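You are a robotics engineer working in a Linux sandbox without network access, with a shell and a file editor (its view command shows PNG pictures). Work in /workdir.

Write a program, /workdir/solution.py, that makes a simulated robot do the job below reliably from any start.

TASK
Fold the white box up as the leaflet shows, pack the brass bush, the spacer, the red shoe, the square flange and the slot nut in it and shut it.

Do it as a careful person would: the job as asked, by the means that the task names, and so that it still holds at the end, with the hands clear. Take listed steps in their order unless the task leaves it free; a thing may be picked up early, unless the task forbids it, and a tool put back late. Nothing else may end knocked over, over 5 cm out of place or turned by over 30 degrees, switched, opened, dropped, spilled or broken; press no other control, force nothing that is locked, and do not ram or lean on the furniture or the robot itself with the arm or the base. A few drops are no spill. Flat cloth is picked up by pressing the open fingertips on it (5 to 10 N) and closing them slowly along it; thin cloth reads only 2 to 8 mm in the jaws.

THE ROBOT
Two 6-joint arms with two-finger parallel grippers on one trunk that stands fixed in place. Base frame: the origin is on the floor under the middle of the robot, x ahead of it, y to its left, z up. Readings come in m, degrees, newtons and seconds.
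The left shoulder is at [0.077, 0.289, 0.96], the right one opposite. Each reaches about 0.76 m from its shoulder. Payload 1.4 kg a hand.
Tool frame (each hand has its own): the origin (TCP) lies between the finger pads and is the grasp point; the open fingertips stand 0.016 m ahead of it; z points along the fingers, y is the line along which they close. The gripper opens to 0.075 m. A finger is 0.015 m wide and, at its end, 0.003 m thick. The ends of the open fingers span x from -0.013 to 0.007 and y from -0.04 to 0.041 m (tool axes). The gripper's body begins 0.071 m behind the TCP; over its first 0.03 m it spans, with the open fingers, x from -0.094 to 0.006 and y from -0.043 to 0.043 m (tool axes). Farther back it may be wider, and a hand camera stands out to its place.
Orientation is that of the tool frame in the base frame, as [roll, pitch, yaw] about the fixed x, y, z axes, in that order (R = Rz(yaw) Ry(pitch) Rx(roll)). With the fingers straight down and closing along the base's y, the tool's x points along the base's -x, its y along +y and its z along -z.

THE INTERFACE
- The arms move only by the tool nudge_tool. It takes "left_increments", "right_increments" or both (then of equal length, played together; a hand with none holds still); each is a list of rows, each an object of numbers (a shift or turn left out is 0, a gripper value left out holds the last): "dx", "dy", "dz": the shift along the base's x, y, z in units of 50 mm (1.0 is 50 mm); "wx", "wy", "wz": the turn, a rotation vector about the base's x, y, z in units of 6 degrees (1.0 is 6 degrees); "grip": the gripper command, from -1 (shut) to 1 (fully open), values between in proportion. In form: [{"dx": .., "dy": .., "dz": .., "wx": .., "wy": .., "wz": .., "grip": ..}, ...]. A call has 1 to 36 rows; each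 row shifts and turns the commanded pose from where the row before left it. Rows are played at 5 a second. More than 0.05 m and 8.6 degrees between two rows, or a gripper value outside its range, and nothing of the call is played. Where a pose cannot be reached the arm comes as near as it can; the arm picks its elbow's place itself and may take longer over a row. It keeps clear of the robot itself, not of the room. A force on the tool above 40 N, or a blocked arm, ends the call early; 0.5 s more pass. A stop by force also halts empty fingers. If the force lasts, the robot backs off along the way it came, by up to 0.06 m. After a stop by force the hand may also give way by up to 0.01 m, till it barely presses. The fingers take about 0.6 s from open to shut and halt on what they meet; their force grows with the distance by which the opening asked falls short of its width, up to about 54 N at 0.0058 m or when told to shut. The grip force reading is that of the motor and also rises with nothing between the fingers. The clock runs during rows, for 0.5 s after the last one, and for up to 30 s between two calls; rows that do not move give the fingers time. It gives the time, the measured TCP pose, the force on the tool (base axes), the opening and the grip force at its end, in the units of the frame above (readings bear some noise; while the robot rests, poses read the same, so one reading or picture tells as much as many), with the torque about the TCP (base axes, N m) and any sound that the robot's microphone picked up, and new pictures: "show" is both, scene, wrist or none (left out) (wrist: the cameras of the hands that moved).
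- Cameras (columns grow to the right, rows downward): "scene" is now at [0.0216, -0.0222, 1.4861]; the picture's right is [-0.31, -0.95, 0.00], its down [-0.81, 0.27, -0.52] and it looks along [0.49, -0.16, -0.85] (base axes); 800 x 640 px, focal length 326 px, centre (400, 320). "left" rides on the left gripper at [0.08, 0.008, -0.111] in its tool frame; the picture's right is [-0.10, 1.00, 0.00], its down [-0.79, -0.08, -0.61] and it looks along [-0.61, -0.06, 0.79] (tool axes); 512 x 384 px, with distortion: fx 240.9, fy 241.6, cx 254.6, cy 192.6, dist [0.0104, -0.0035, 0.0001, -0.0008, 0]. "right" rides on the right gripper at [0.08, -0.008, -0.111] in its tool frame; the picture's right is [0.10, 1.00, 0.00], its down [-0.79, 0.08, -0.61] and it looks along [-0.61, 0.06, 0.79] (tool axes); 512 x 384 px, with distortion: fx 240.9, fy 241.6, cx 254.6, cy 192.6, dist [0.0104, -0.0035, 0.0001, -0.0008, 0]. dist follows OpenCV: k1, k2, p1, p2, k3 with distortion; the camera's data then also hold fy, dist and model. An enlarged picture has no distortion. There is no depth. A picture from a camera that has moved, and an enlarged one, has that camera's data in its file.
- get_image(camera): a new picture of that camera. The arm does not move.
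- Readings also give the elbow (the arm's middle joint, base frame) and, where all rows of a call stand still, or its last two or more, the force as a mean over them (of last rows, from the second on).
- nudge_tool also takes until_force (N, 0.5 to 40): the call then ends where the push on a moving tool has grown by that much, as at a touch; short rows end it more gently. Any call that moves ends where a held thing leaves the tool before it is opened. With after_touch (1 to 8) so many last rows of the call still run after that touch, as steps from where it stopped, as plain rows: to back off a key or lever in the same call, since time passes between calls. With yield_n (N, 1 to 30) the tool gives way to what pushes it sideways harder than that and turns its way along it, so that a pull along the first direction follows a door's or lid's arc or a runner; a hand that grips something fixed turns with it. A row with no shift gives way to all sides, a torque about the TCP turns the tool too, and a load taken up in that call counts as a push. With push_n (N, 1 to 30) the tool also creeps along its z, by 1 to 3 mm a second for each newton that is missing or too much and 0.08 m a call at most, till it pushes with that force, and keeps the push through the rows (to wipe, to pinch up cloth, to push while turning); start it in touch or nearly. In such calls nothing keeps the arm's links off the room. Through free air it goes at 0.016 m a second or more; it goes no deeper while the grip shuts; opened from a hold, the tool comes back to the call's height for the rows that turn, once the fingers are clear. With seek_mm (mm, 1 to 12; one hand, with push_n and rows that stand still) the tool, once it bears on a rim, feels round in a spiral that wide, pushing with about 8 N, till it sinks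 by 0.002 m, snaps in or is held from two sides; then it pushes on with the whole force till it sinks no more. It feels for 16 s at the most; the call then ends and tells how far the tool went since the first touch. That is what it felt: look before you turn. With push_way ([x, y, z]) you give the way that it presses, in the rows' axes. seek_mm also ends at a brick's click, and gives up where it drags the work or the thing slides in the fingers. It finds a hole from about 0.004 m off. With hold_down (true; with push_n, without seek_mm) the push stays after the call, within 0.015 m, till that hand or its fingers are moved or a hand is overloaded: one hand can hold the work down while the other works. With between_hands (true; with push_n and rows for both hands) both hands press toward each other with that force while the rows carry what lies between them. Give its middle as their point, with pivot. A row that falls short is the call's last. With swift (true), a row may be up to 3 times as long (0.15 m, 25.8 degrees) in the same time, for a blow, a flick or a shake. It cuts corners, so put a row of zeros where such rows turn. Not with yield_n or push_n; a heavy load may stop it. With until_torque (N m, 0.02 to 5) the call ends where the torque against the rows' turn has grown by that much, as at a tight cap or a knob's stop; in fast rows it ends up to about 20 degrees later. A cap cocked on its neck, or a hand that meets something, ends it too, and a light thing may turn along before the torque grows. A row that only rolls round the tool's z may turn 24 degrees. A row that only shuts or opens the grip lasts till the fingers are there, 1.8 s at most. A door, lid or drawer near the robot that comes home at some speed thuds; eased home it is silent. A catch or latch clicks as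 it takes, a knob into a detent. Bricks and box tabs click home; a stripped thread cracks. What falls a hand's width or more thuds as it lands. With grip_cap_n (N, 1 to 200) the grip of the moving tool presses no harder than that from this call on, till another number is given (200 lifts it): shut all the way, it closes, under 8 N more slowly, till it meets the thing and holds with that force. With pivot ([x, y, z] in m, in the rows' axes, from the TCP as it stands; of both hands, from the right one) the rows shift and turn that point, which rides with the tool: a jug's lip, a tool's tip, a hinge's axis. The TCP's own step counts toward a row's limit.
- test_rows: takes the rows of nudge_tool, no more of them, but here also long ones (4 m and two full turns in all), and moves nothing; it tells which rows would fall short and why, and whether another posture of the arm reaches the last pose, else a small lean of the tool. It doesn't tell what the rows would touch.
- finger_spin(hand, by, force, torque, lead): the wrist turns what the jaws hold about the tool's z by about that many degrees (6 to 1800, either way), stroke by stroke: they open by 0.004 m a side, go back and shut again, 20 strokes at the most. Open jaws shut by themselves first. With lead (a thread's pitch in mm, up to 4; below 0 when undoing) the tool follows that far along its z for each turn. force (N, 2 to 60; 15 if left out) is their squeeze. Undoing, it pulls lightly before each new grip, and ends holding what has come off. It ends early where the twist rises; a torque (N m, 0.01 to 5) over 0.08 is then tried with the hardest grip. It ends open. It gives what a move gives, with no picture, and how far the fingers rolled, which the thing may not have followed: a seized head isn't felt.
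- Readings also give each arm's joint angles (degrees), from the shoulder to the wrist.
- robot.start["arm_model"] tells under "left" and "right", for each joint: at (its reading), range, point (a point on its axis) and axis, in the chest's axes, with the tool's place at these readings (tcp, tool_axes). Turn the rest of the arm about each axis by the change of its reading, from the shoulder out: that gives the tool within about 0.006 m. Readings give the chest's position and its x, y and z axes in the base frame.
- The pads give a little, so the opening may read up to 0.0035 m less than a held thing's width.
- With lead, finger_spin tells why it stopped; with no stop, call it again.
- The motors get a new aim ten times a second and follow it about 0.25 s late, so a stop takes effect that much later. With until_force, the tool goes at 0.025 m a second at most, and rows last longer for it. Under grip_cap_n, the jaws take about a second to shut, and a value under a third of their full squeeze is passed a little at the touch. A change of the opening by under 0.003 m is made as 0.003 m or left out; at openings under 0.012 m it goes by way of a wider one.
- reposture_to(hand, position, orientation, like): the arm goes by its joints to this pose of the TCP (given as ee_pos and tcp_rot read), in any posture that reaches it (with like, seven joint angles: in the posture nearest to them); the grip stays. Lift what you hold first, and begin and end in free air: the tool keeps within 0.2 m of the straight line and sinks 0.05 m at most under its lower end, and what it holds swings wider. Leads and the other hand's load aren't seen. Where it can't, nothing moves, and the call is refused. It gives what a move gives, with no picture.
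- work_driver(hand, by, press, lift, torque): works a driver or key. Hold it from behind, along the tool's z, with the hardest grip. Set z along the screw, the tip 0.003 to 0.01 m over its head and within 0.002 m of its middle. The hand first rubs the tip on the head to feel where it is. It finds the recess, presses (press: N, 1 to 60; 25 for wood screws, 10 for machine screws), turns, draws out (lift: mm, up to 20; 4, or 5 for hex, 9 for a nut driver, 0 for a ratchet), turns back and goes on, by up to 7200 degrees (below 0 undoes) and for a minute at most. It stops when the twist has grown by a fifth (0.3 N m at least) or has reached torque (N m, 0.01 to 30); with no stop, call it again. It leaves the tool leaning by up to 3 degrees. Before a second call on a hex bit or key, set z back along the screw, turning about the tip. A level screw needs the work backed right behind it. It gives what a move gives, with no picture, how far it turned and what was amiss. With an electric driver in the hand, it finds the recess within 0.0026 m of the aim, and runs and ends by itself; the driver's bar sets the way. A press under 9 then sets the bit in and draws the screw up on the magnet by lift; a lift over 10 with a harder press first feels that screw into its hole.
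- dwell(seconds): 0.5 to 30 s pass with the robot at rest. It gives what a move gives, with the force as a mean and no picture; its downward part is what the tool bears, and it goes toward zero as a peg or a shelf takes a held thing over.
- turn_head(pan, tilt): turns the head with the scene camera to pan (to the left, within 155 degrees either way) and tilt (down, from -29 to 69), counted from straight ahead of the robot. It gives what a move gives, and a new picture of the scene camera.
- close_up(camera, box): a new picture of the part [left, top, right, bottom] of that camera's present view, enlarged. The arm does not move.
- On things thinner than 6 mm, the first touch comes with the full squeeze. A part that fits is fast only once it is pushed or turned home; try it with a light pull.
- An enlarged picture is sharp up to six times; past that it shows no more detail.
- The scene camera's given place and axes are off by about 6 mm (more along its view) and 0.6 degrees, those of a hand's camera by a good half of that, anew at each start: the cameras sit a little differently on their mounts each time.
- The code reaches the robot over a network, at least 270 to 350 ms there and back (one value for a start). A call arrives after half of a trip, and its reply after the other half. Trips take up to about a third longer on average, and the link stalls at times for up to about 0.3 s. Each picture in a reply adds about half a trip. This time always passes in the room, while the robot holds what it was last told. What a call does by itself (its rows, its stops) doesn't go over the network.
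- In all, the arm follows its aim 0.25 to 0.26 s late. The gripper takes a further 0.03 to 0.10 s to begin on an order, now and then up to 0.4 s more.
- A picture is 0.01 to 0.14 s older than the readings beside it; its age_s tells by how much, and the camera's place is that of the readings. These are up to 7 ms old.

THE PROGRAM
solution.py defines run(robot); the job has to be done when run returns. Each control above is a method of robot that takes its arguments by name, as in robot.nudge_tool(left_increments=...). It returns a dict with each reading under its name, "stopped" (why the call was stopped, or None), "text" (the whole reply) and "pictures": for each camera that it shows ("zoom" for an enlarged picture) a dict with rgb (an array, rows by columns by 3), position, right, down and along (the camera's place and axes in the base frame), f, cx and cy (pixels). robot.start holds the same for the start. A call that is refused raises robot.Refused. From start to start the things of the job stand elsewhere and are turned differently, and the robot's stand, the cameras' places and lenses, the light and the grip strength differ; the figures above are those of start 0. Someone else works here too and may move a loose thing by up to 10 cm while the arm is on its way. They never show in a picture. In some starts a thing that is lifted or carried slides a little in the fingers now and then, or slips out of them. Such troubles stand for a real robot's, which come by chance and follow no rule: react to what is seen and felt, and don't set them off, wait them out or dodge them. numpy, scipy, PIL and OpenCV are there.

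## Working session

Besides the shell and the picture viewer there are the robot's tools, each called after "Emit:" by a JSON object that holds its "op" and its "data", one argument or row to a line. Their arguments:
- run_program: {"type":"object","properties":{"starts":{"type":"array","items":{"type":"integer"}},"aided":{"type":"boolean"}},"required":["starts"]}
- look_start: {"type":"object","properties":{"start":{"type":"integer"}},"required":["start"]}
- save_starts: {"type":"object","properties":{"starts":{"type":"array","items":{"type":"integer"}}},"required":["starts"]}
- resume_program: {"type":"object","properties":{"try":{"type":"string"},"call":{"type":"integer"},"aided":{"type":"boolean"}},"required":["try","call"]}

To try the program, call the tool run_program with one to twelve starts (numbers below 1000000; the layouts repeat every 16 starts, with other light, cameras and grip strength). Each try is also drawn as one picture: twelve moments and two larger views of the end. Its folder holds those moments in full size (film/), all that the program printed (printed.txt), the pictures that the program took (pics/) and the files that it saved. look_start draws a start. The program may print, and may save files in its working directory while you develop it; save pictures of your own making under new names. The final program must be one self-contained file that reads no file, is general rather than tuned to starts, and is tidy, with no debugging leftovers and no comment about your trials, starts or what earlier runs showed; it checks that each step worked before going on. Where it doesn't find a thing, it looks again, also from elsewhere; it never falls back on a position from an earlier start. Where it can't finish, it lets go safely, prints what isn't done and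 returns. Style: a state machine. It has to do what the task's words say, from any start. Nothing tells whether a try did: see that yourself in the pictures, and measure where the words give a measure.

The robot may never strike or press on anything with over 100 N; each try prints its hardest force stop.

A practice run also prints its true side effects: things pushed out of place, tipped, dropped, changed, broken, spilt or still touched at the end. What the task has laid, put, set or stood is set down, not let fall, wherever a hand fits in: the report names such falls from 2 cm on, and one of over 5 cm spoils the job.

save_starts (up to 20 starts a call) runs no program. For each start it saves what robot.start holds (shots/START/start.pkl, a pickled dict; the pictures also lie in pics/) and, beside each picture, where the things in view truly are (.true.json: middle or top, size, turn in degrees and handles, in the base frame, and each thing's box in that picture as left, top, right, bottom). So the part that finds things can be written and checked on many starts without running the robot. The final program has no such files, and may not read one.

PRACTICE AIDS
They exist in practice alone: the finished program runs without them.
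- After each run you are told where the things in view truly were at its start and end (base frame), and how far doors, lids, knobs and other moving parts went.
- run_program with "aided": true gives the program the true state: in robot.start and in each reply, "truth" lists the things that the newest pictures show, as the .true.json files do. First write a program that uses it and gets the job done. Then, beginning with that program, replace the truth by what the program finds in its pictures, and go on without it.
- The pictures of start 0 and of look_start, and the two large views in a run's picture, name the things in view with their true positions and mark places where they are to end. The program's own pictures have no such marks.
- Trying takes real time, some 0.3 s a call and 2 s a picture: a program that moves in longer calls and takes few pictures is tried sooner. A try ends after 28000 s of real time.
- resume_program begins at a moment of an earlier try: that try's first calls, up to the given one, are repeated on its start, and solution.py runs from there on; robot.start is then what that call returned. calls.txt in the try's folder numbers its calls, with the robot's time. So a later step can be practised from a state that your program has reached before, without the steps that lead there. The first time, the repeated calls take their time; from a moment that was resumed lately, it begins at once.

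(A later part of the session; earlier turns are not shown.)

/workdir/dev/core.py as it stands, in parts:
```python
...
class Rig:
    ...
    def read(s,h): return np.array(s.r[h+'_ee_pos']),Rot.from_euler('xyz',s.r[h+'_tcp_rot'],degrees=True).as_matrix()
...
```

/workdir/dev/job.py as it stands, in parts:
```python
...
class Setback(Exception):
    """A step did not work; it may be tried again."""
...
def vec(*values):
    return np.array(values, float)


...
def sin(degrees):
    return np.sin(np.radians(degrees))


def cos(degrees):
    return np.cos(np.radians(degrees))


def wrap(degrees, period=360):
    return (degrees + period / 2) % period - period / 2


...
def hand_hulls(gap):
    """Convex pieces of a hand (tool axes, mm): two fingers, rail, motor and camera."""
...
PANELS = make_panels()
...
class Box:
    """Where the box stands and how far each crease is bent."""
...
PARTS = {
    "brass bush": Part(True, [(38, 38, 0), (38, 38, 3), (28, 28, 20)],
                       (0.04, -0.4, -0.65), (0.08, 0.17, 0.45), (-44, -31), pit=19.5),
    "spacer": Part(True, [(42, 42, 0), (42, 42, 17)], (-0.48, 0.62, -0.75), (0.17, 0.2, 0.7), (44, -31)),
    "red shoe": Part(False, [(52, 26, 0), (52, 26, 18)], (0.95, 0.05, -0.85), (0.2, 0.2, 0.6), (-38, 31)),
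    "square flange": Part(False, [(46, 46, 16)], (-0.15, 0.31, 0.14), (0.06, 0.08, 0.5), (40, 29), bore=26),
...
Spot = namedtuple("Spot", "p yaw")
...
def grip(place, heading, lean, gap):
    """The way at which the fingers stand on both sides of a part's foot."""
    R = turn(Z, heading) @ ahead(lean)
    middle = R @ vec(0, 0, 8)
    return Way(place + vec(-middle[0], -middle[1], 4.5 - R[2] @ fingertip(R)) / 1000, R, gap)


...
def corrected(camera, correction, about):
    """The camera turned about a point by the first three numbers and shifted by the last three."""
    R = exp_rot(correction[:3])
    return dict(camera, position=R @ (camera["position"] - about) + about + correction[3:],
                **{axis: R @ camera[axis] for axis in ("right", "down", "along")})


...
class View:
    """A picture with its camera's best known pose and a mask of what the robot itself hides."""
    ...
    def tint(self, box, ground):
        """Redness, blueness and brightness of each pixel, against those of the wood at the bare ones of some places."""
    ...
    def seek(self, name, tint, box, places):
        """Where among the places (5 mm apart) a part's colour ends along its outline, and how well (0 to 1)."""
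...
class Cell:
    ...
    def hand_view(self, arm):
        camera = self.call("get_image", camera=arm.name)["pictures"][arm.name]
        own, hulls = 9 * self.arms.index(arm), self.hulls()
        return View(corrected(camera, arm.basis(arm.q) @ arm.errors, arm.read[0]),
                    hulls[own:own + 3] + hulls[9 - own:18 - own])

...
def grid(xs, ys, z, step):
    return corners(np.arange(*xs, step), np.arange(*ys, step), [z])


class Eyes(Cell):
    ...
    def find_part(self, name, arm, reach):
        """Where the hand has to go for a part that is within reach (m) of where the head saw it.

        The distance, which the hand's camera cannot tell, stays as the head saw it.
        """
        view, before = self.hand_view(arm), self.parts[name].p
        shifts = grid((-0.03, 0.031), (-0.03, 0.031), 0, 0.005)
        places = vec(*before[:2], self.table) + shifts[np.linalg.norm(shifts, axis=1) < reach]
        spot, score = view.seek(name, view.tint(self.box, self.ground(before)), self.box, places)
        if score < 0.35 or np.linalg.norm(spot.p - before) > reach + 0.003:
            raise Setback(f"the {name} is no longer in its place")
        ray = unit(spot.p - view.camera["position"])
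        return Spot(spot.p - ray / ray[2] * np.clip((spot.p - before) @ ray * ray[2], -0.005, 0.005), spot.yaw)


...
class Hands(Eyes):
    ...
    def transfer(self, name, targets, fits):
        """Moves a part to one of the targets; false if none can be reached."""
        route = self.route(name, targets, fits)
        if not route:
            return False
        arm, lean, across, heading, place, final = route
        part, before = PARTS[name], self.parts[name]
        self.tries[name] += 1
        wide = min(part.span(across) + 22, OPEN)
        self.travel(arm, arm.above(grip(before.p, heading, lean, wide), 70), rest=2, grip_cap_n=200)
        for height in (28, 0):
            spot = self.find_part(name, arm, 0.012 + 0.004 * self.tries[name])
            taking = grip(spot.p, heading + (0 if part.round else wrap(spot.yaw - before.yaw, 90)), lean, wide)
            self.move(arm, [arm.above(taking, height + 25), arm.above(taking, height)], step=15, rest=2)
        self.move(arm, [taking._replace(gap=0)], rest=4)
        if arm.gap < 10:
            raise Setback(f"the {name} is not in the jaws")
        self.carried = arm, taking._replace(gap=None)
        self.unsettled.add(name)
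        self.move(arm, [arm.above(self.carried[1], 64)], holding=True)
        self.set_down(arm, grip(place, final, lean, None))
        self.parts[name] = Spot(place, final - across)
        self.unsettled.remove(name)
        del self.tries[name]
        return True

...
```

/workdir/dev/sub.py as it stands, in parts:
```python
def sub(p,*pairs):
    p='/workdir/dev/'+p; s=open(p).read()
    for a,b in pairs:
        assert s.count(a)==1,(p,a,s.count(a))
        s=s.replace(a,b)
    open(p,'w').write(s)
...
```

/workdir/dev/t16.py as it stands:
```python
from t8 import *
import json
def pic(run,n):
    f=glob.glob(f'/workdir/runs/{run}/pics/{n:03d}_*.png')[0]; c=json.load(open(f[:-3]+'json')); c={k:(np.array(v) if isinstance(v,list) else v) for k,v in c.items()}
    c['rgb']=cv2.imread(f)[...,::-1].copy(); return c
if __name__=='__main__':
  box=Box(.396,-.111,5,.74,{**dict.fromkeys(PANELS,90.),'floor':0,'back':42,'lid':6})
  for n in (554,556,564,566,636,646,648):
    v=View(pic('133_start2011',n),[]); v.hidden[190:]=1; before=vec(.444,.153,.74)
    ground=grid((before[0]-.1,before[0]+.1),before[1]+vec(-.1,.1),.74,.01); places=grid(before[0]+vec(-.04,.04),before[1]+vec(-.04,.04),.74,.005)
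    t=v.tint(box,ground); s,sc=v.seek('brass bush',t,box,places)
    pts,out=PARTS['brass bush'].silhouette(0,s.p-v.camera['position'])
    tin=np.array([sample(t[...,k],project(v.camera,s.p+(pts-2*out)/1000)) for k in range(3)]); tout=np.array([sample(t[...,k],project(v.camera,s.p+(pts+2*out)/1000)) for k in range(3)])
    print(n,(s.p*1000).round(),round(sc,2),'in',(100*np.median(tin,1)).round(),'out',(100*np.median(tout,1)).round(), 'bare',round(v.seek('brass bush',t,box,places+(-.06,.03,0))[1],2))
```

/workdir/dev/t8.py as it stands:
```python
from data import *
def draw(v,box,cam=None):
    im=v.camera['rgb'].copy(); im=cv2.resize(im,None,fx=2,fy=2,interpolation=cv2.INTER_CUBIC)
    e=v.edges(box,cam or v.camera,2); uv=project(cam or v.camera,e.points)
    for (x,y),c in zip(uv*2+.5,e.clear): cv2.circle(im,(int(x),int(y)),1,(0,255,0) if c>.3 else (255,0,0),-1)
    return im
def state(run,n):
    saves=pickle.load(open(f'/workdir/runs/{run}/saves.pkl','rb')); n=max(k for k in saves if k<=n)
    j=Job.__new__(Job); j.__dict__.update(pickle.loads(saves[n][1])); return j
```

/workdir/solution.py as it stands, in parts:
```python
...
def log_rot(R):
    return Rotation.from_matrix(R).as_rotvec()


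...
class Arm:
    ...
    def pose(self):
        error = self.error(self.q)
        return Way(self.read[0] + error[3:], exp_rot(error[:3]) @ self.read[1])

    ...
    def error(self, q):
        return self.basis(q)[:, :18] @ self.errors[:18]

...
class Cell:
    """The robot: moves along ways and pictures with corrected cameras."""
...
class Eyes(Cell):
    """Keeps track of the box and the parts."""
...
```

```bash
cd /workdir/dev; cat > t29.py <<'E'
from t16 import *
run='137_start2118'
box=Box(.406,-.102,-2,.74,{**dict.fromkeys(PANELS,90.),'floor':0,'back':42,'lid':6})
def tool(c,side='left'):
    s=1 if side=='left' else -1
    A=np.array([[-0.10*s,1,0],[-0.79,-0.08*s,-0.61],[-0.61,-0.06*s,0.79]]).T
    B=np.c_[c['right'],c['down'],c['along']]
    u,_,vt=np.linalg.svd(B@A.T); R=u@vt
    return c['position']-R@vec(.08,.008*s,-.111),R
if __name__=='__main__':
  before=vec(.566,.133,.74)
  for n in (643,645):
    c=pic(run,n); p,R=tool(c)
    print(n,'tcp',(p*1000).round(),'y axis heading',np.degrees(np.arctan2(R[1,1],R[0,1])).round(1),'z',R[:,2].round(2))
    hulls=[p+h@R.T/1000 for h in hand_hulls(48)[:3]]
    for corr in [np.zeros(6),np.r_[0,0,0,-.014,-.007,0],np.r_[0,0,0,-.014,-.007,-.004],np.r_[0,0,0,-.014,-.007,.004],np.r_[0,0,0,-.004,-.002,0]]:
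        v=View(corrected(c,corr,p),hulls if not corr.any() else [h+corr[3:] for h in hulls])
        ground=grid((before[0]-.1,before[0]+.1),before[1]+vec(-.1,.1),.74,.01)
        shifts = grid((-0.03, 0.031), (-0.03, 0.031), 0, 0.005)
        places=before+shifts[np.linalg.norm(shifts,axis=1)<.016]
        t=v.tint(box,ground); s,sc=v.seek('red shoe',t,box,places)
        print('  ',corr[3:],(s.p*1000).round(1),round(s.yaw,1),round(sc,2))
    im=c['rgb'][...,::-1].copy(); im[v.hidden>0]//=2; cv2.imwrite(f'/workdir/tmp/h{n}.png',im)
E
python3 t29.py; python3 - <<'E'
import cv2,numpy as np
cv2.imwrite('/workdir/tmp/m.png',np.hstack([cv2.imread(f'/workdir/tmp/h{n}.png') for n in (643,645)]))
E
```

```text
643 tcp [561. 135. 839.] y axis heading 161.3 z [ 0.2  0.4 -0.9]
   [0. 0. 0.] [583.8 142.  740. ] 71.9 1.0
   [-0. -0.  0.] [569.8 135.  740. ] 71.9 1.0
   [-0. -0. -0.] [568.  132.1 740. ] 71.6 1.0
   [-0. -0.  0.] [571.6 138.1 740. ] 72.9 0.9
   [-0. -0.  0.] [579.8 140.  740. ] 71.9 1.0
645 tcp [565. 132. 797.] y axis heading 161.4 z [ 0.2  0.4 -0.9]
   [0. 0. 0.] [580.2 140.6 740. ] 71.9 0.87
   [-0. -0.  0.] [566.3 133.6 740. ] 71.9 0.86
   [-0. -0. -0.] [564.  129.9 740. ] 71.2 1.0
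   [-0. -0.  0.] [569.2 140.7 740. ] 70.1 0.74
   [-0. -0.  0.] [576.3 138.6 740. ] 71.9 0.87
```

View /workdir/tmp/m.png

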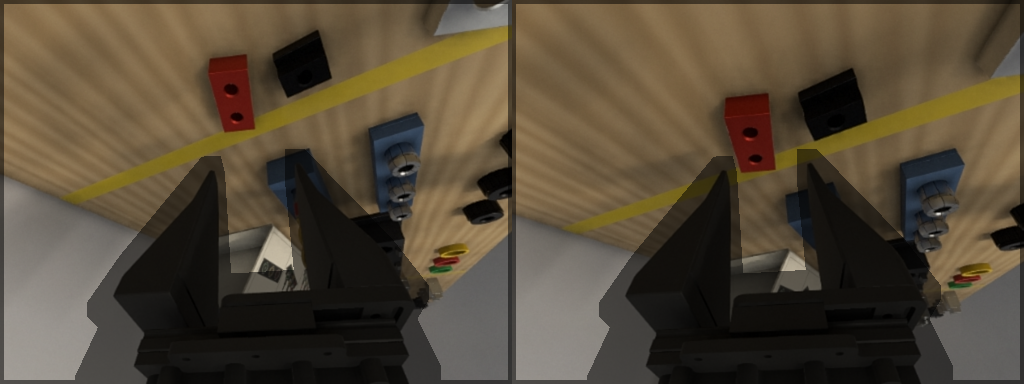

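```bash
cd /workdir/dev; cat > t30.py <<'E'
from t29 import *
for n,true in ((643,vec(.5838,.142,.74)),(645,vec(.5802,.1406,.74))):
    c=pic(run,n); p,R=tool(c)
    v=View(c,[p+h@R.T/1000 for h in hand_hulls(48)[:3]])
    t=v.tint(box,grid((.48,.68),(.04,.24),.74,.01))
    shifts = grid((-0.03, 0.031), (-0.03, 0.031), 0, 0.005)
    for d in (12,16,20,24,28):
        row=[]
        for a in range(0,360,45):
            before=true+d/1000*vec(cos(a),sin(a),0)
            s,sc=v.seek('red shoe',t,box,before+shifts[np.linalg.norm(shifts,axis=1)<.016])
            ok=sc>=.35 and np.linalg.norm(s.p-before)<=.019
            row.append(f"{s.yaw:4.0f}/{sc:.2f}/{1000*np.linalg.norm(s.p-true):2.0f}{'*' if ok else ' '}")
        print(n,d,' '.join(row))
E
python3 t30.py
```

```text
643 12   72/1.00/ 0*   72/0.99/ 0*   72/1.00/ 0*   72/0.99/ 0*   72/1.00/ 0*   72/0.99/ 0*   72/1.00/ 0*   72/0.99/ 0*
643 16   72/1.00/ 0*   72/1.00/ 0*   72/1.00/ 0*   72/1.00/ 0*   72/1.00/ 0*   72/0.99/ 0*   72/1.00/ 0*   72/1.00/ 0*
643 20   75/0.97/ 0    72/1.00/ 0    72/1.00/ 0    70/0.71/ 3*   72/1.00/ 0    69/0.54/17*   72/1.00/ 0    72/1.00/ 0 
643 24   60/0.58/ 3    68/0.46/29*   70/0.72/ 3   161/0.43/20*   90/0.52/ 3    69/0.54/17*   69/0.54/17*  158/0.39/19*
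643 28  164/0.43/20*   71/0.53/ 9    68/0.46/29*  159/0.43/20*  -12/0.39/21*   69/0.54/17*   69/0.54/17*  162/0.38/15*
645 12   73/0.88/ 0*   72/0.87/ 0*   73/0.88/ 0*   72/0.87/ 0*   73/0.88/ 0*   72/0.87/ 0*   73/0.88/ 0*   72/0.87/ 0*
645 16   73/0.88/ 0*   72/0.87/ 0*   73/0.88/ 0*   72/0.86/ 0*   73/0.88/ 0*   73/0.87/ 0*   73/0.88/ 0*   72/0.87/ 0*
645 20   75/0.88/ 0    72/0.88/ 0    71/0.70/ 5*   69/0.73/ 4*   75/0.88/ 0    73/0.88/ 0    73/0.88/ 0    78/0.58/ 3*
645 24  -13/0.41/13*   71/0.67/13*   71/0.68/13*  157/0.39/10*   90/0.43/ 3    67/0.57/16*   67/0.57/16*   60/0.59/ 1 
645 28  -13/0.41/13*   71/0.67/13*   71/0.68/13*  163/0.37/20*  160/0.41/18*   67/0.57/16*   67/0.57/16*  159/0.39/20*
```

```bash
cd /workdir/dev; cat > t31.py <<'E'
from t29 import *
import re,sys,os,time
from multiprocessing import Pool
far=Box(3,3,0,.74)
def picks(run):
    fs=sorted((int(os.path.basename(f).split('_')[0]),os.path.basename(f).split('_')[1][:-4]) for f in glob.glob(f'/workdir/runs/{run}/pics/*.png'))
    out=[]
    for (a,s),(b,t) in zip(fs,fs[1:]):
        if s==t and s in('left','right') and b==a+2:
            pa,pb=(tool(pic(run,n),s)[0] for n in (a,b))
            if np.linalg.norm((pa-pb)[:2])<.03 and .025<pa[2]-pb[2]<.06 and pb[2]<.82: out+=[(a,s),(b,s)]
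    return out
def one(run):
    res=[]
    for n,s in picks(run):
        c=pic(run,n); p,R=tool(c,s)
        v=View(c,[p+h@R.T/1000 for h in hand_hulls(60)[:3]])
        under=vec(*(p+R@vec(0,0,.008))[:2],.74)
        try: t=v.tint(far,grid(under[0]+vec(-.1,.1),under[1]+vec(-.1,.1),.74,.01))
        except Setback: continue
        sh=grid((-0.045, 0.046), (-0.045, 0.046), 0, 0.005); r=np.linalg.norm(sh,axis=1)
        name,(s0,c0)=max(((k,v.seek(k,t,far,under+sh[r<.025])) for k in PARTS),key=lambda o:o[1][1])
        worst=0
        for a in (0,120,240):
            before=s0.p+.010*vec(cos(a),sin(a),0)
            s1,c1=v.seek(name,t,far,before+sh[r<.016]); s2,c2=v.seek(name,t,far,before+sh[r<.031])
            d=1000*np.linalg.norm(s1.p-s2.p)
            if d>=worst: worst=d; keep=(round(c1,2),round(c2,2))
        res.append((run,n,name,round(c0,2),round(worst,1),keep,round(1000*np.linalg.norm(s0.p-under))))
    return res
if __name__=='__main__':
    runs=sorted(os.path.basename(d) for r in sys.argv[1:] for d in glob.glob(f'/workdir/runs/{r}*'))
    with Pool(2) as P: res=sum(P.map(one,runs,1),[])
    print(len(res),'looks; score quantiles',np.percentile([r[3] for r in res],[1,5,25,50]))
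    for r in res:
        if r[4]>2.5: print(r)
E
time OMP_NUM_THREADS=1 timeout 500 python3 t31.py 137 136
```

```text
384 looks; score quantiles [0.1 0.5 0.7 0.9]
('136_start2107', 52, 'brass bush', np.float64(0.07), np.float64(23.5), (np.float64(0.07), np.float64(0.08)), 20)
('136_start2111', 74, 'square flange', np.float64(0.1), np.float64(29.1), (np.float64(0.16), np.float64(0.29)), 18)
('136_start2122', 71, 'red shoe', np.float64(0.65), np.float64(14.4), (np.float64(0.66), np.float64(0.6)), 10)
('136_start2122', 553, 'spacer', np.float64(0.37), np.float64(13.2), (np.float64(0.37), np.float64(0.42)), 11)
('137_start2108', 552, 'brass bush', np.float64(0.08), np.float64(21.4), (np.float64(0.09), np.float64(0.11)), 26)
('137_start2116', 93, 'brass bush', np.float64(0.16), np.float64(14.6), (np.float64(0.16), np.float64(0.13)), 26)
('137_start2116', 123, 'spacer', np.float64(0.46), np.float64(12.0), (np.float64(0.47), np.float64(0.45)), 13)
('137_start2117', 497, 'brass bush', np.float64(0.3), np.float64(25.3), (np.float64(0.3), np.float64(0.9)), 16)
('137_start2117', 499, 'brass bush', np.float64(0.04), np.float64(30.3), (np.float64(0.07), np.float64(0.17)), 10)
('137_start2117', 507, 'brass bush', np.float64(0.29), np.float64(31.7), (np.float64(0.29), np.float64(0.58)), 20)
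('137_start2117', 509, 'brass bush', np.float64(0.26), np.float64(25.2), (np.float64(0.26), np.float64(0.28)), 9)
('137_start2118', 657, 'red shoe', np.float64(0.48), np.float64(6.4), (np.float64(0.5), np.float64(0.47)), 13)
('137_start2123', 587, 'red shoe', np.float64(0.69), np.float64(6.7), (np.float64(0.68), np.float64(0.69)), 1)
('137_start2126', 724, 'spacer', np.float64(0.46), np.float64(18.4), (np.float64(0.46), np.float64(0.45)), 16)
('137_start2127', 74, 'square flange', np.float64(0.14), np.float64(23.6), (np.float64(0.26), np.float64(0.26)), 23)
real	2m15.670s
user	4m17.536s
sys	0m4.269s
```

```bash
cd /workdir; sed -n 24,125p runs/137_start2129/calls.txt | awk '{printf "%s:%s:%s ", $1,$2,substr($4,1,5)} END{print ""}'; ls runs/137_start2129/pics | grep png | awk -F_ '$1>26 && $1<150' | tr '\n' ' '
```

```text
24:49.8:close 25:58.5:nudge 26:58.9:get_i 27:61.0:nudge 28:61.4:get_i 29:63.5:nudge 30:64.8:nudge 31:66.1:nudge 32:68.2:nudge 33:69.7:nudge 34:75.0:nudge 35:76.1:repos 36:76.4:close 37:77.2:close 38:79.6:close 39:88.5:nudge 40:88.9:get_i 41:91.1:nudge 42:91.5:get_i 43:93.7:nudge 44:95.8:nudge 45:97.2:nudge 46:101.5:nudge 47:103.4:nudge 48:106.1:nudge 49:107.7:nudge 50:113.5:nudge 51:113.9:close 52:114.6:close 53:117.7:close 54:126.7:nudge 55:127.8:repos 56:128.1:get_i 57:130.5:nudge 58:130.9:get_i 59:133.0:nudge 60:135.1:nudge 61:136.6:nudge 62:139.9:nudge 63:141.8:nudge 64:143.4:nudge 65:144.9:nudge 66:149.9:nudge 67:150.3:close 68:151.0:close 69:154.5:close 70:162.5:nudge 71:162.8:get_i 72:164.9:nudge 73:165.3:get_i 74:167.3:nudge 75:169.8:nudge 76:171.3:nudge 77:175.2:nudge 78:177.1:nudge 79:179.9:nudge 80:181.4:nudge 81:187.6:nudge 82:188.2:close 83:188.8:close 84:191.7:close 85:195.2:nudge 86:197.5:nudge 87:198.8:nudge 88:205.8:nudge 89:206.9:nudge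 90:208.3:nudge 91:210.6:nudge 92:214.4:nudge 93:214.8:close 94:215.5:close 95:216.9:close 96:223.8:nudge 97:224.1:get_i 98:227.4:nudge 99:230.0:nudge 100:232.3:nudge 101:233.5:nudge 102:237.4:nudge 103:238.9:nudge 104:241.2:nudge 105:243.1:nudge 106:248.8:nudge 107:251.8:nudge 108:252.1:close 109:252.9:close 110:254.4:close 111:261.1:nudge 112:261.4:get_i 113:264.7:nudge 114:267.7:nudge 115:270.1:nudge 116:271.4:nudge 117:275.3:nudge 118:276.8:nudge 119:279.1:nudge 120:281.0:nudge 121:286.6:nudge 122:289.5:nudge 123:289.9:close 124:290.6:close 125:292.1:close 
027_zoom.png 028_zoom.png 029_zoom.png 032_right.png 034_right.png 044_zoom.png 045_zoom.png 046_zoom.png 049_right.png 051_right.png 064_zoom.png 065_zoom.png 066_zoom.png 070_left.png 072_left.png 083_zoom.png 084_zoom.png 086_zoom.png 089_right.png 091_right.png 102_zoom.png 103_zoom.png 104_zoom.png 115_zoom.png 116_zoom.png 117_zoom.png 120_left.png 133_zoom.png 134_zoom.png 135_zoom.png 138_left.png 
```

```bash
cd /workdir; python3 - <<'E'
import glob,cv2,numpy as np,os
ims=[]
for r,ns in (('137_start2129',(29,32,34,46,49,51)),('137_start2117',(497,499))):
  for n in ns:
    f=glob.glob(f'/workdir/runs/{r}/pics/{n:03d}_*.png')[0]
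    im=cv2.resize(cv2.imread(f),(480,372)); cv2.putText(im,r[-4:]+' '+os.path.basename(f),(5,20),0,.7,(0,0,255),2); ims.append(im)
cv2.imwrite('/workdir/tmp/m.png',np.vstack([np.hstack(ims[i:i+4]) for i in range(0,len(ims),4)]))
E
cd dev; cat > t32.py <<'E'
from t29 import *
far=Box(3,3,0,.74)
for n in (32,34,49,51):
    c=pic('137_start2129',n); p,R=tool(c,'right')
    v=View(c,[p+h@R.T/1000 for h in hand_hulls(60)[:3]])
    under=vec(*(p+R@vec(0,0,.008))[:2],.74)
    t=v.tint(far,grid(under[0]+vec(-.1,.1),under[1]+vec(-.1,.1),.74,.01))
    sh=grid((-0.045, 0.046), (-0.045, 0.046), 0, 0.005); r=np.linalg.norm(sh,axis=1)
    name,(s0,c0)=max(((k,v.seek(k,t,far,under+sh[r<.035])) for k in PARTS),key=lambda o:o[1][1])
    print(n,'tcp',(1000*p).round(),'y',R[:,1].round(2),'z',R[:,2].round(2),name,(1000*s0.p).round(),round(s0.yaw),round(c0,2),'lateral',round(1000*(s0.p-p)@R[:,1],1))
E
python3 t32.py
```

```text
32 tcp [491.  13. 830.] y [-0.9  0.4  0. ] z [ 0.1  0.3 -0.9] slot nut [496.  19. 740.] 64 1.0 lateral -3.7
34 tcp [491.  16. 793.] y [-0.9  0.4  0. ] z [ 0.1  0.3 -0.9] slot nut [496.  21. 740.] 64 1.0 lateral -3.0
49 tcp [488.  16. 829.] y [-0.9  0.4  0. ] z [ 0.1  0.3 -0.9] slot nut [495.  21. 740.] 64 1.0 lateral -6.3
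51 tcp [490.  18. 791.] y [-0.9  0.4  0. ] z [ 0.1  0.3 -0.9] slot nut [496.  22. 740.] 64 1.0 lateral -5.2
```

View /workdir/tmp/m.png

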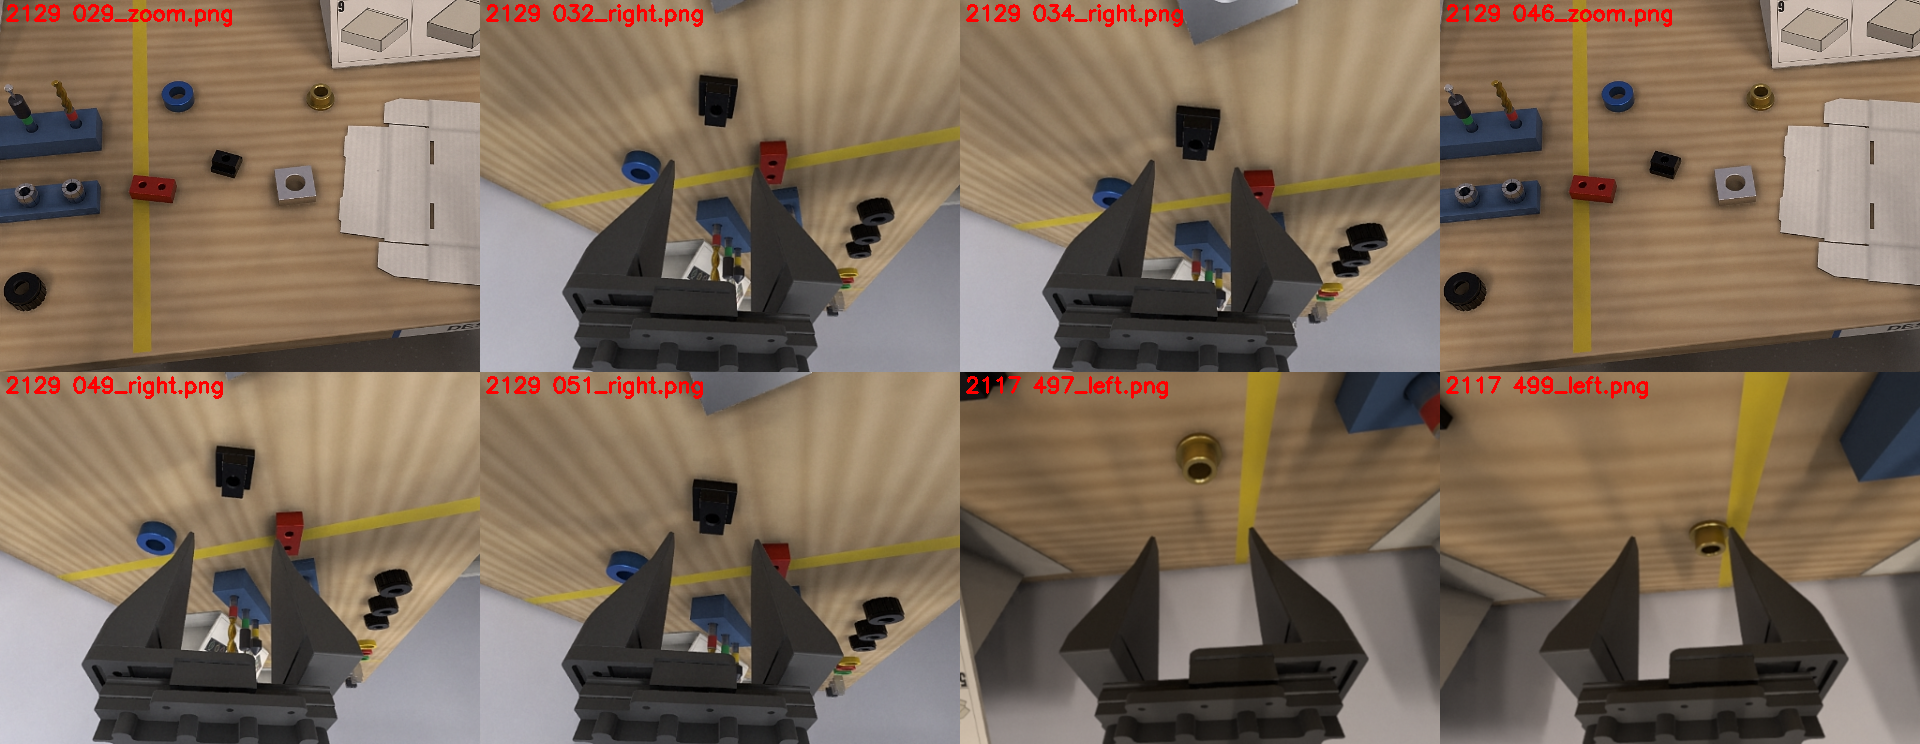

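```bash
cd /workdir/dev; cp sol_v7.py ../solution.py; cat >> ../solution.py <<'E'


_seen = []
_find, _play, _run = Eyes.find_part, Cell.play, run
def _find_part(self, name, arm, reach):
    keep = self.hand_view
    def hv(a):
        v = keep(a); _seen.append((name, v, self.parts[name], self.box, self.ground(self.parts[name].p), self.table)); return v
    self.hand_view = hv
    try:
        spot = _find(self, name, arm, reach)
    finally:
        del self.hand_view
    print("look", name, arm.name, "head", (1000*self.parts[name].p).round(1), round(self.parts[name].yaw, 1), "hand", (1000*spot.p).round(1), round(spot.yaw, 1),
          "q", arm.q.round(), "off", (1000*(arm.aim.p-arm.pose().p)).round(1), "err", (1000*arm.error(arm.q)[3:]).round(1), np.degrees(arm.error(arm.q)[:3]).round(1))
    self.verbose = 1
    return spot
def _play2(self, commands, holding=False, **o):
    if getattr(self, "verbose", 0):
        self.verbose = 0
        print("   commands", len(commands), [(1000*(w.p-a.command[0])).round().tolist() + [round(float(np.degrees(np.linalg.norm(log_rot(w.R@a.command[1].T)))))] for c in commands for a, w in c.items()])
    return _play(self, commands, holding, **o)
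Eyes.find_part, Cell.play = _find_part, _play2
def run(robot):
    _run(robot)
    sh = grid((-0.045, 0.046), (-0.045, 0.046), 0, 0.005); r = np.linalg.norm(sh, axis=1)
    for name, v, before, box, ground, table in _seen:
        t = v.tint(box, ground)
        print("again", name, [((1000*(s.p-before.p)).round(1).tolist(), round(s.yaw), round(float(c), 2)) for s, c in (v.seek(name, t, box, vec(*before.p[:2], table)+sh[r < x]) for x in (0.016, 0.031))])
E
python3 -c "import ast;ast.parse(open('/workdir/solution.py').read())"
```

```text
(no output)
```

Emit:
{"op": "run_program", "data": {
  "starts": [2118]
}}

```text
start 2118: the program ran to its end; ended at 1597 s after 625 calls; force stops 0; side effects: none; picture: runs/138_start2118/film.png
truly, at the start (base frame, m): white box middle [0.412, -0.195, 0.742], turned 163.0 degrees; brass bush middle [0.505, 0.029, 0.75], turned -16.0 degrees; white box inside top [0.411, -0.196, 0.743], turned 163.0 degrees; spacer middle [0.567, 0.123, 0.748], turned 50.0 degrees; red shoe middle [0.521, -0.039, 0.752], turned 9.0 degrees; square flange middle [0.466, 0.123, 0.748], turned -84.0 degrees; slot nut middle [0.365, -0.013, 0.752], turned -46.0 degrees; white box right side middle [0.305, -0.163, 0.742], turned to 0.0 degrees (shut 90.0, open 0.0); white box right front ear middle [0.336, -0.06, 0.742], turned to -0.0 degrees (shut 90.0, open 0.0); black collet nut middle [0.339, 0.479, 0.752], turned 0.0 degrees; white box right back ear middle [0.275, -0.264, 0.741], turned to 0.0 degrees (shut 90.0, open 0.0); black collet nut middle [0.339, 0.394, 0.752], turned 0.0 degrees; white box front wall middle [0.442, -0.093, 0.741], turned to -0.0 degrees (shut 90.0, open 0.0); white box back wall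 middle [0.381, -0.297, 0.741], turned to 0.0 degrees (shut 90.0, open 0.0); black collet nut middle [0.339, 0.309, 0.752], turned 0.0 degrees; white box wall top middle [0.45, -0.066, 0.741], turned to -0.0 degrees (shut 90.0, open 0.0)
truly, at the end (base frame, m): white box middle [0.395, -0.091, 0.741], turned -178.0 degrees; brass bush middle [0.354, -0.123, 0.753], turned 4.0 degrees; white box inside top [0.395, -0.092, 0.743], turned -178.0 degrees; spacer middle [0.438, -0.119, 0.751], turned 60.0 degrees; red shoe middle [0.359, -0.061, 0.752], turned 1.0 degrees; square flange middle [0.436, -0.057, 0.751], turned 1.0 degrees; slot nut middle [0.396, -0.125, 0.753], turned 1.0 degrees; black collet nut middle [0.339, 0.479, 0.752], turned 0.0 degrees; black collet nut middle [0.339, 0.394, 0.752], turned 0.0 degrees; black collet nut middle [0.339, 0.309, 0.752], turned 0.0 degrees; yellow marker ring middle [0.339, 0.699, 0.747], turned 0.0 degrees; spring collet middle [0.459, 0.364, 0.762], turned 0.0 degrees; spring collet middle [0.459, 0.309, 0.762], turned 0.0 degrees; collet stand middle [0.459, 0.309, 0.748], turned -90.0 degrees; countersink middle [0.559, 0.364, 0.788], turned 0.0 degrees; spring collet middle [0.459, 0.254, 0.762], turned 0.0 degrees
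truly, parts that move: white box right side turns from 90 (shut) to 0 (open) degrees: 0 at the start, 0 to 161.6 on the way, 90.4 at the end; white box right front ear turns from 90 (shut) to 0 (open) degrees: -0 at the start, -78.9 to 156.1 on the way, 89.6 at the end; white box right back ear turns from 90 (shut) to 0 (open) degrees: 0 at the start, -78.9 to 160.8 on the way, 89.4 at the end; white box front wall turns from 90 (shut) to 0 (open) degrees: -0 at the start, -0.1 to 90.7 on the way, 89.4 at the end; white box back wall turns from 90 (shut) to 0 (open) degrees: 0 at the start, -1.1 to 90.5 on the way, 87.2 at the end; white box wall top turns from 90 (shut) to 0 (open) degrees: -0 at the start, -0 to 140.6 on the way, 91 at the end; white box inner wall turns from 90 (shut) to 0 (open) degrees: 0 at the start, -0.2 to 110.8 on the way, 88.5 at the end; white box lid flap turns from 90 (shut) to 0 (open) degrees: 0 at the start, 0 to 111.2 on the way, 85.9 at the end
.0, 0], [0.0, 1.0, -44.0, 0]]
look square flange left head [416.1 135.2 740. ] 70.7 hand [416.5 135.9 739.3] 70.8 q [ 23.  34. 103.  40.  72. -84.] off [-1.4 -0.2 -2.2] err [ 4.6 -1.3 -3.1] [-2.2  2.  -2.6]
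   commands 5 [[0.0, -1.0, -3.0, 0], [0.0, -1.0, -15.0, 0], [0.0, -1.0, -28.0, 0], [0.0, -1.0, -28.0, 0], [0.0, -1.0, -28.0, 0]]
look slot nut left head [520.6 138.2 740. ] 0.4 hand [520.5 136.6 740.1] 0.4 q [ 21.  41.  82.  35. 100.  23.] off [ 1.6 -1.4  1.4] err [ 3.1  0.4 -6. ] [-0.9  2.9 -3.6]
   commands 6 [[0.0, -1.0, -8.0, 0], [0.0, -2.0, -17.0, 0], [0.0, -2.0, -29.0, 0], [0.0, -2.0, -42.0, 0], [0.0, -2.0, -42.0, 0], [0.0, -2.0, -42.0, 0]]
look slot nut left head [520.6 138.2 740. ] 0.4 hand [520.4 135.5 740. ] 0.3 q [ 22.  45.  85.  29. 100.  23.] off [ 0.3  1.2 -2.1] err [ 3.1  0.9 -6. ] [-0.9  2.9 -3.6]
   commands 5 [[-0.0, -1.0, -3.0, 0], [-0.0, -1.0, -16.0, 0], [-0.0, -1.0, -28.0, 0], [-0.0, -1.0, -28.0, 0], [-0.0, -1.0, -28.0, 0]]
again square flange [([-1.7, 0.2, 0.0], 5, 0.99), ([-1.7, 0.2, 0.0], 5, 0.99)]
again square flange [([-2.2, -1.3, -0.0], 5, 0.98), ([-2.2, -1.3, -0.0], 5, 0.98)]
again spacer [([0.1, -0.5, 0.0], 0, 0.94), ([0.1, -0.5, 0.0], 0, 0.94)]
again spacer [([-0.9, -2.0, 0.0], 0, 0.94), ([-0.9, -2.0, 0.0], 0, 0.94)]
again brass bush [([0.7, -0.3, 0.0], 0, 0.98), ([0.7, -0.3, 0.0], 0, 0.98)]
again brass bush [([1.0, 0.9, 0.0], 0, 0.95), ([1.0, 0.9, 0.0], 0, 0.95)]
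again slot nut [([-1.0, -1.0, 0.0], 131, 0.97), ([-1.0, -1.0, 0.0], 131, 0.97)]
again slot nut [([-0.6, -1.0, 0.0], 131, 0.96), ([-0.6, -1.0, 0.0], 131, 0.96)]
again red shoe [([0.6, 0.2, 0.0], 9, 0.98), ([0.6, 0.2, 0.0], 9, 0.98)]
again red shoe [([0.1, -1.0, 0.0], 9, 0.96), ([0.1, -1.0, 0.0], 9, 0.96)]
again brass bush [([-1.9, -1.7, -0.0], 0, 0.95), ([-1.9, -1.7, -0.0], 0, 0.95)]
again brass bush [([-1.1, -0.9, 0.0], 0, 0.91), ([-1.1, -0.9, 0.0], 0, 0.91)]
again spacer [([-1.9, -0.9, -0.0], 0, 0.93), ([-1.9, -0.9, -0.0], 0, 0.93)]
again spacer [([-1.7, -1.0, 0.0], 0, 0.88), ([-1.7, -1.0, 0.0], 0, 0.88)]
again red shoe [([2.0, -3.0, 0.0], 69, 0.93), ([2.0, -3.0, 0.0], 69, 0.93)]
again red shoe [([1.1, -4.0, -0.0], 69, 0.98), ([1.1, -4.0, -0.0], 69, 0.98)]
again square flange [([0.2, 1.9, 0.0], 71, 0.94), ([0.2, 1.9, 0.0], 71, 0.94)]
again square flange [([0.7, 1.3, 0.0], 71, 0.97), ([0.7, 1.3, 0.0], 71, 0.97)]
again slot nut [([-0.0, -1.6, -0.0], 0, 0.99), ([-0.0, -1.6, -0.0], 0, 0.99)]
again slot nut [([-0.2, -2.7, 0.0], 0, 0.95), ([-0.2, -2.7, 0.0], 0, 0.95)]
```

```bash
cp /workdir/dev/sol_v7.py /workdir/solution.py
```

```text
(no output)
```

```bash
cd /workdir; grep -A1 "look red shoe" runs/138_start2118/printed.txt | cut -c1-330; grep -v "^look\|^again\|commands" runs/138_start2118/printed.txt; cmp solution.py dev/sol_v7.py && echo "v7 in place"
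```

```text
look red shoe left head [523.  -41.4 742.8] 8.7 hand [523.6 -41.2 742.7] 9.0 q [ 32.  57.  54.  42.  67. -40.] off [-1.5 -2.2 -0.2] err [ 4.1  2.7 -5.7] [-0.7  1.6 -3.5]
   commands 6 [[0.0, -0.0, -9.0, 0], [0.0, -0.0, -17.0, 0], [1.0, -1.0, -30.0, 0], [1.0, -1.0, -42.0, 0], [1.0, -1.0, -42.0, 0], [1.0, -1.0, -42.0, 0]]
look red shoe left head [523.  -41.4 742.8] 8.7 hand [523.  -41.7 743.3] 8.9 q [ 33.  60.  58.  35.  67. -40.] off [-0.8 -0.5 -1.7] err [ 3.8  3.1 -5.6] [-0.7  1.6 -3.5]
   commands 5 [[-1.0, -0.0, -2.0, 0], [-0.0, -1.0, -15.0, 0], [-0.0, -1.0, -28.0, 0], [-0.0, -1.0, -28.0, 0], [-0.0, -1.0, -28.0, 0]]
--
look red shoe left head [573.  137.2 740. ] 69.2 hand [575.3 134.6 739.3] 69.1 q [ 21.  66.  34.  77. 114.  92.] off [-0.1  1.2 -2.6] err [ 2.  -1.5 -6.1] [-1.7  3.8 -2.4]
   commands 6 [[2.0, -2.0, -9.0, 0], [5.0, -3.0, -18.0, 0], [6.0, -4.0, -31.0, 0], [8.0, -5.0, -43.0, 0], [8.0, -5.0, -43.0, 0], [8.0, -5.0, -43.0, 0]]
look red shoe left head [573.  137.2 740. ] 69.2 hand [574.7 134.5 738.5] 69.0 q [ 21.  71.  34.  73. 114.  93.] off [ 1.6  1.5 -0.5] err [ 2.  -1.1 -6.1] [-1.7  3.9 -2.4]
   commands 5 [[-0.0, -0.0, -4.0, 0], [2.0, -1.0, -16.0, 0], [3.0, -2.0, -29.0, 0], [3.0, -2.0, -29.0, 0], [3.0, -2.0, -29.0, 0]]
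v7 in place
```

```bash
cd /workdir/dev; cat > t33.py <<'E'
from t31 import *
def one(run):
    res=[]; P=picks(run)
    sh=grid((-0.045, 0.046), (-0.045, 0.046), 0, 0.005); r=np.linalg.norm(sh,axis=1)
    for pair in zip(P[::2],P[1::2]):
        got=[]; names=list(PARTS)
        for n,s in pair:
            c=pic(run,n); p,R=tool(c,s)
            v=View(c,[p+h@R.T/1000 for h in hand_hulls(60)[:3]])
            under=vec(*(p+R@vec(0,0,.008))[:2],.74)
            t=v.tint(far,grid(under[0]+vec(-.1,.1),under[1]+vec(-.1,.1),.74,.01))
            name,(s0,c0)=max(((k,v.seek(k,t,far,under+sh[r<.025])) for k in names),key=lambda o:o[1][1])
            names=[name]; got.append((s0,c0))
            if PARTS[name].round: break
        else:
            res.append((run,pair[0][0],name,round(float(abs(wrap(got[0][0].yaw-got[1][0].yaw,90))),1),round(float(got[0][1]),2),round(float(got[1][1]),2)))
    return res
if __name__=='__main__':
    runs=sorted(os.path.basename(d) for r in sys.argv[1:] for d in glob.glob(f'/workdir/runs/{r}*'))
    with Pool(2) as P: res=sum(P.map(one,runs,1),[])
    print(len(res),'pairs; turn quantiles',np.percentile([r[3] for r in res],[50,90,99,100]))
    for r in res:
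        if r[3]>4: print(r)
E
time OMP_NUM_THREADS=1 timeout 200 python3 t33.py 137 136 135
```

```text
169 pairs; turn quantiles [ 0.4  2.7 16.3 17.2]
('135_start2021', 541, 'square flange', 6.1, 0.86, 0.13)
('135_start2106', 91, 'red shoe', 4.7, 0.61, 0.47)
('136_start2107', 50, 'slot nut', 17.2, 1.0, 0.04)
('136_start2111', 72, 'square flange', 16.4, 0.88, 0.1)
('136_start2121', 54, 'slot nut', 5.1, 0.63, 0.6)
('136_start2122', 71, 'red shoe', 4.5, 0.65, 0.47)
('136_start2122', 598, 'slot nut', 4.4, 0.67, 0.61)
('137_start2118', 94, 'slot nut', 6.2, 0.89, 0.8)
('137_start2123', 68, 'square flange', 13.4, 0.99, 0.0)
('137_start2124', 573, 'square flange', 16.2, 0.71, 0.55)
('137_start2127', 72, 'square flange', 10.1, 0.98, 0.14)
real	1m8.483s
user	2m9.006s
sys	0m2.468s
```

```bash
cd /workdir/dev; python3 - <<'E'
exec(open('/workdir/dev/sub.py').read())
sub('src/d_eyes.py',('''        The distance, which the hand's camera cannot tell, stays as the head saw it.
        """
        view, before = self.hand_view(arm), self.parts[name].p
        shifts = grid((-0.03, 0.031), (-0.03, 0.031), 0, 0.005)
        places = vec(*before[:2], self.table) + shifts[np.linalg.norm(shifts, axis=1) < reach]
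        spot, score = view.seek(name, view.tint(self.box, self.ground(before)), self.box, places)
''','''        It is also sought farther out, so that the edge of a part that stands there is not taken for the whole.
        The distance, which the hand's camera cannot tell, stays as the head saw it.
        """
        view, before = self.hand_view(arm), self.parts[name].p
        tint, shifts = view.tint(self.box, self.ground(before)), grid((-0.045, 0.046), (-0.045, 0.046), 0, 0.005)
        places, away = vec(*before[:2], self.table) + shifts, np.linalg.norm(shifts, axis=1)
        spot, score = max((view.seek(name, tint, self.box, places[away < radius]) for radius in (reach, reach + 0.015)),
                          key=lambda option: option[1])
'''))
sub('src/e_job.py',('''        for height in (28, 0):
            spot = self.find_part(name, arm, 0.012 + 0.004 * self.tries[name])
            taking = grip(spot.p, heading + (0 if part.round else wrap(spot.yaw - before.yaw, 90)), lean, wide)
''','''        for height, leeway in ((28, 45), (0, 15)):
            spot = self.find_part(name, arm, 0.012 + 0.004 * self.tries[name])
            turned = 0 if part.round else wrap(spot.yaw - before.yaw, 90)
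            if abs(turned) > leeway:
                raise Setback(f"the {name} does not stand as it did")
            heading, before = heading + turned, spot
            taking = grip(spot.p, heading, lean, wide)
'''))
E
python3 build.py; awk 'length>120' job.py; diff sol_v7.py job.py; python3 -m pyflakes job.py 2>/dev/null | head
cat > t34.py <<'E'
from t29 import *
import job, types
for n in (643,645):
    c=pic(run,n); p,R=tool(c)
    v=job.View(c,[p+h@R.T/1000 for h in job.hand_hulls(48)[:3]])
    true=vec(.582,.141,.74)
    for d in (0,10,24):
        row=[]
        for a in range(0,360,60):
            me=types.SimpleNamespace(hand_view=lambda arm:v,parts={'red shoe':job.Spot(true+d/1000*vec(cos(a),sin(a),0),70)},table=.74,box=job.Box(3,3,0,.74),ground=lambda near:grid((.48,.68),(.04,.24),.74,.01))
            try: s=job.Eyes.find_part(me,'red shoe',None,.016); row.append(f'{s.yaw:.0f}/{1000*np.linalg.norm(s.p-true):.0f}')
            except job.Setback: row.append('refused')
        print(n,d,row)
E
python3 t34.py; sed -n '/def transfer/,/return True/p' job.py
```

```text
1056a1057
>         It is also sought farther out, so that the edge of a part that stands there is not taken for the whole.
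1060,1062c1061,1064
<         shifts = grid((-0.03, 0.031), (-0.03, 0.031), 0, 0.005)
<         places = vec(*before[:2], self.table) + shifts[np.linalg.norm(shifts, axis=1) < reach]
<         spot, score = view.seek(name, view.tint(self.box, self.ground(before)), self.box, places)
---
>         tint, shifts = view.tint(self.box, self.ground(before)), grid((-0.045, 0.046), (-0.045, 0.046), 0, 0.005)
>         places, away = vec(*before[:2], self.table) + shifts, np.linalg.norm(shifts, axis=1)
>         spot, score = max((view.seek(name, tint, self.box, places[away < radius]) for radius in (reach, reach + 0.015)),
>                           key=lambda option: option[1])
1455c1457
<         for height in (28, 0):
---
>         for height, leeway in ((28, 45), (0, 15)):
1457c1459,1463
<             taking = grip(spot.p, heading + (0 if part.round else wrap(spot.yaw - before.yaw, 90)), lean, wide)
---
>             turned = 0 if part.round else wrap(spot.yaw - before.yaw, 90)
>             if abs(turned) > leeway:
>                 raise Setback(f"the {name} does not stand as it did")
>             heading, before = heading + turned, spot
>             taking = grip(spot.p, heading, lean, wide)
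643 0 ['72/2', '72/2', '72/2', '72/2', '72/2', '72/2']
643 10 ['72/4', '72/6', '72/3', '72/4', '72/5', '72/3']
643 24 ['refused', 'refused', 'refused', 'refused', 'refused', 'refused']
645 0 ['72/2', '72/2', '72/2', '72/2', '72/2', '72/2']
645 10 ['72/4', '73/7', '73/4', '72/4', '73/7', '73/4']
645 24 ['refused', 'refused', 'refused', 'refused', 'refused', 'refused']
    def transfer(self, name, targets, fits):
        """Moves a part to one of the targets; false if none can be reached."""
        route = self.route(name, targets, fits)
        if not route:
            return False
        arm, lean, across, heading, place, final = route
        part, before = PARTS[name], self.parts[name]
        self.tries[name] += 1
        wide = min(part.span(across) + 22, OPEN)
        self.travel(arm, arm.above(grip(before.p, heading, lean, wide), 70), rest=2, grip_cap_n=200)
        for height, leeway in ((28, 45), (0, 15)):
            spot = self.find_part(name, arm, 0.012 + 0.004 * self.tries[name])
            turned = 0 if part.round else wrap(spot.yaw - before.yaw, 90)
            if abs(turned) > leeway:
                raise Setback(f"the {name} does not stand as it did")
            heading, before = heading + turned, spot
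            taking = grip(spot.p, heading, lean, wide)
            self.move(arm, [arm.above(taking, height + 25), arm.above(taking, height)], step=15, rest=2)
        self.move(arm, [taking._replace(gap=0)], rest=4)
        if arm.gap < 10:
            raise Setback(f"the {name} is not in the jaws")
        self.carried = arm, taking._replace(gap=None)
        self.unsettled.add(name)
        self.move(arm, [arm.above(self.carried[1], 64)], holding=True)
        self.set_down(arm, grip(place, final, lean, None))
        self.parts[name] = Spot(place, final - across)
        self.unsettled.remove(name)
        del self.tries[name]
        return True
```

```bash
cd /workdir/dev; cp job.py ../solution.py; cp job.py sol_v8.py; cp -r src src_v8; python3 -c "import ast;ast.parse(open('/workdir/solution.py').read())"; grep -n "open(\|truth\|_seen\|verbose\|imwrite" ../solution.py
```

```text
(no output)
```

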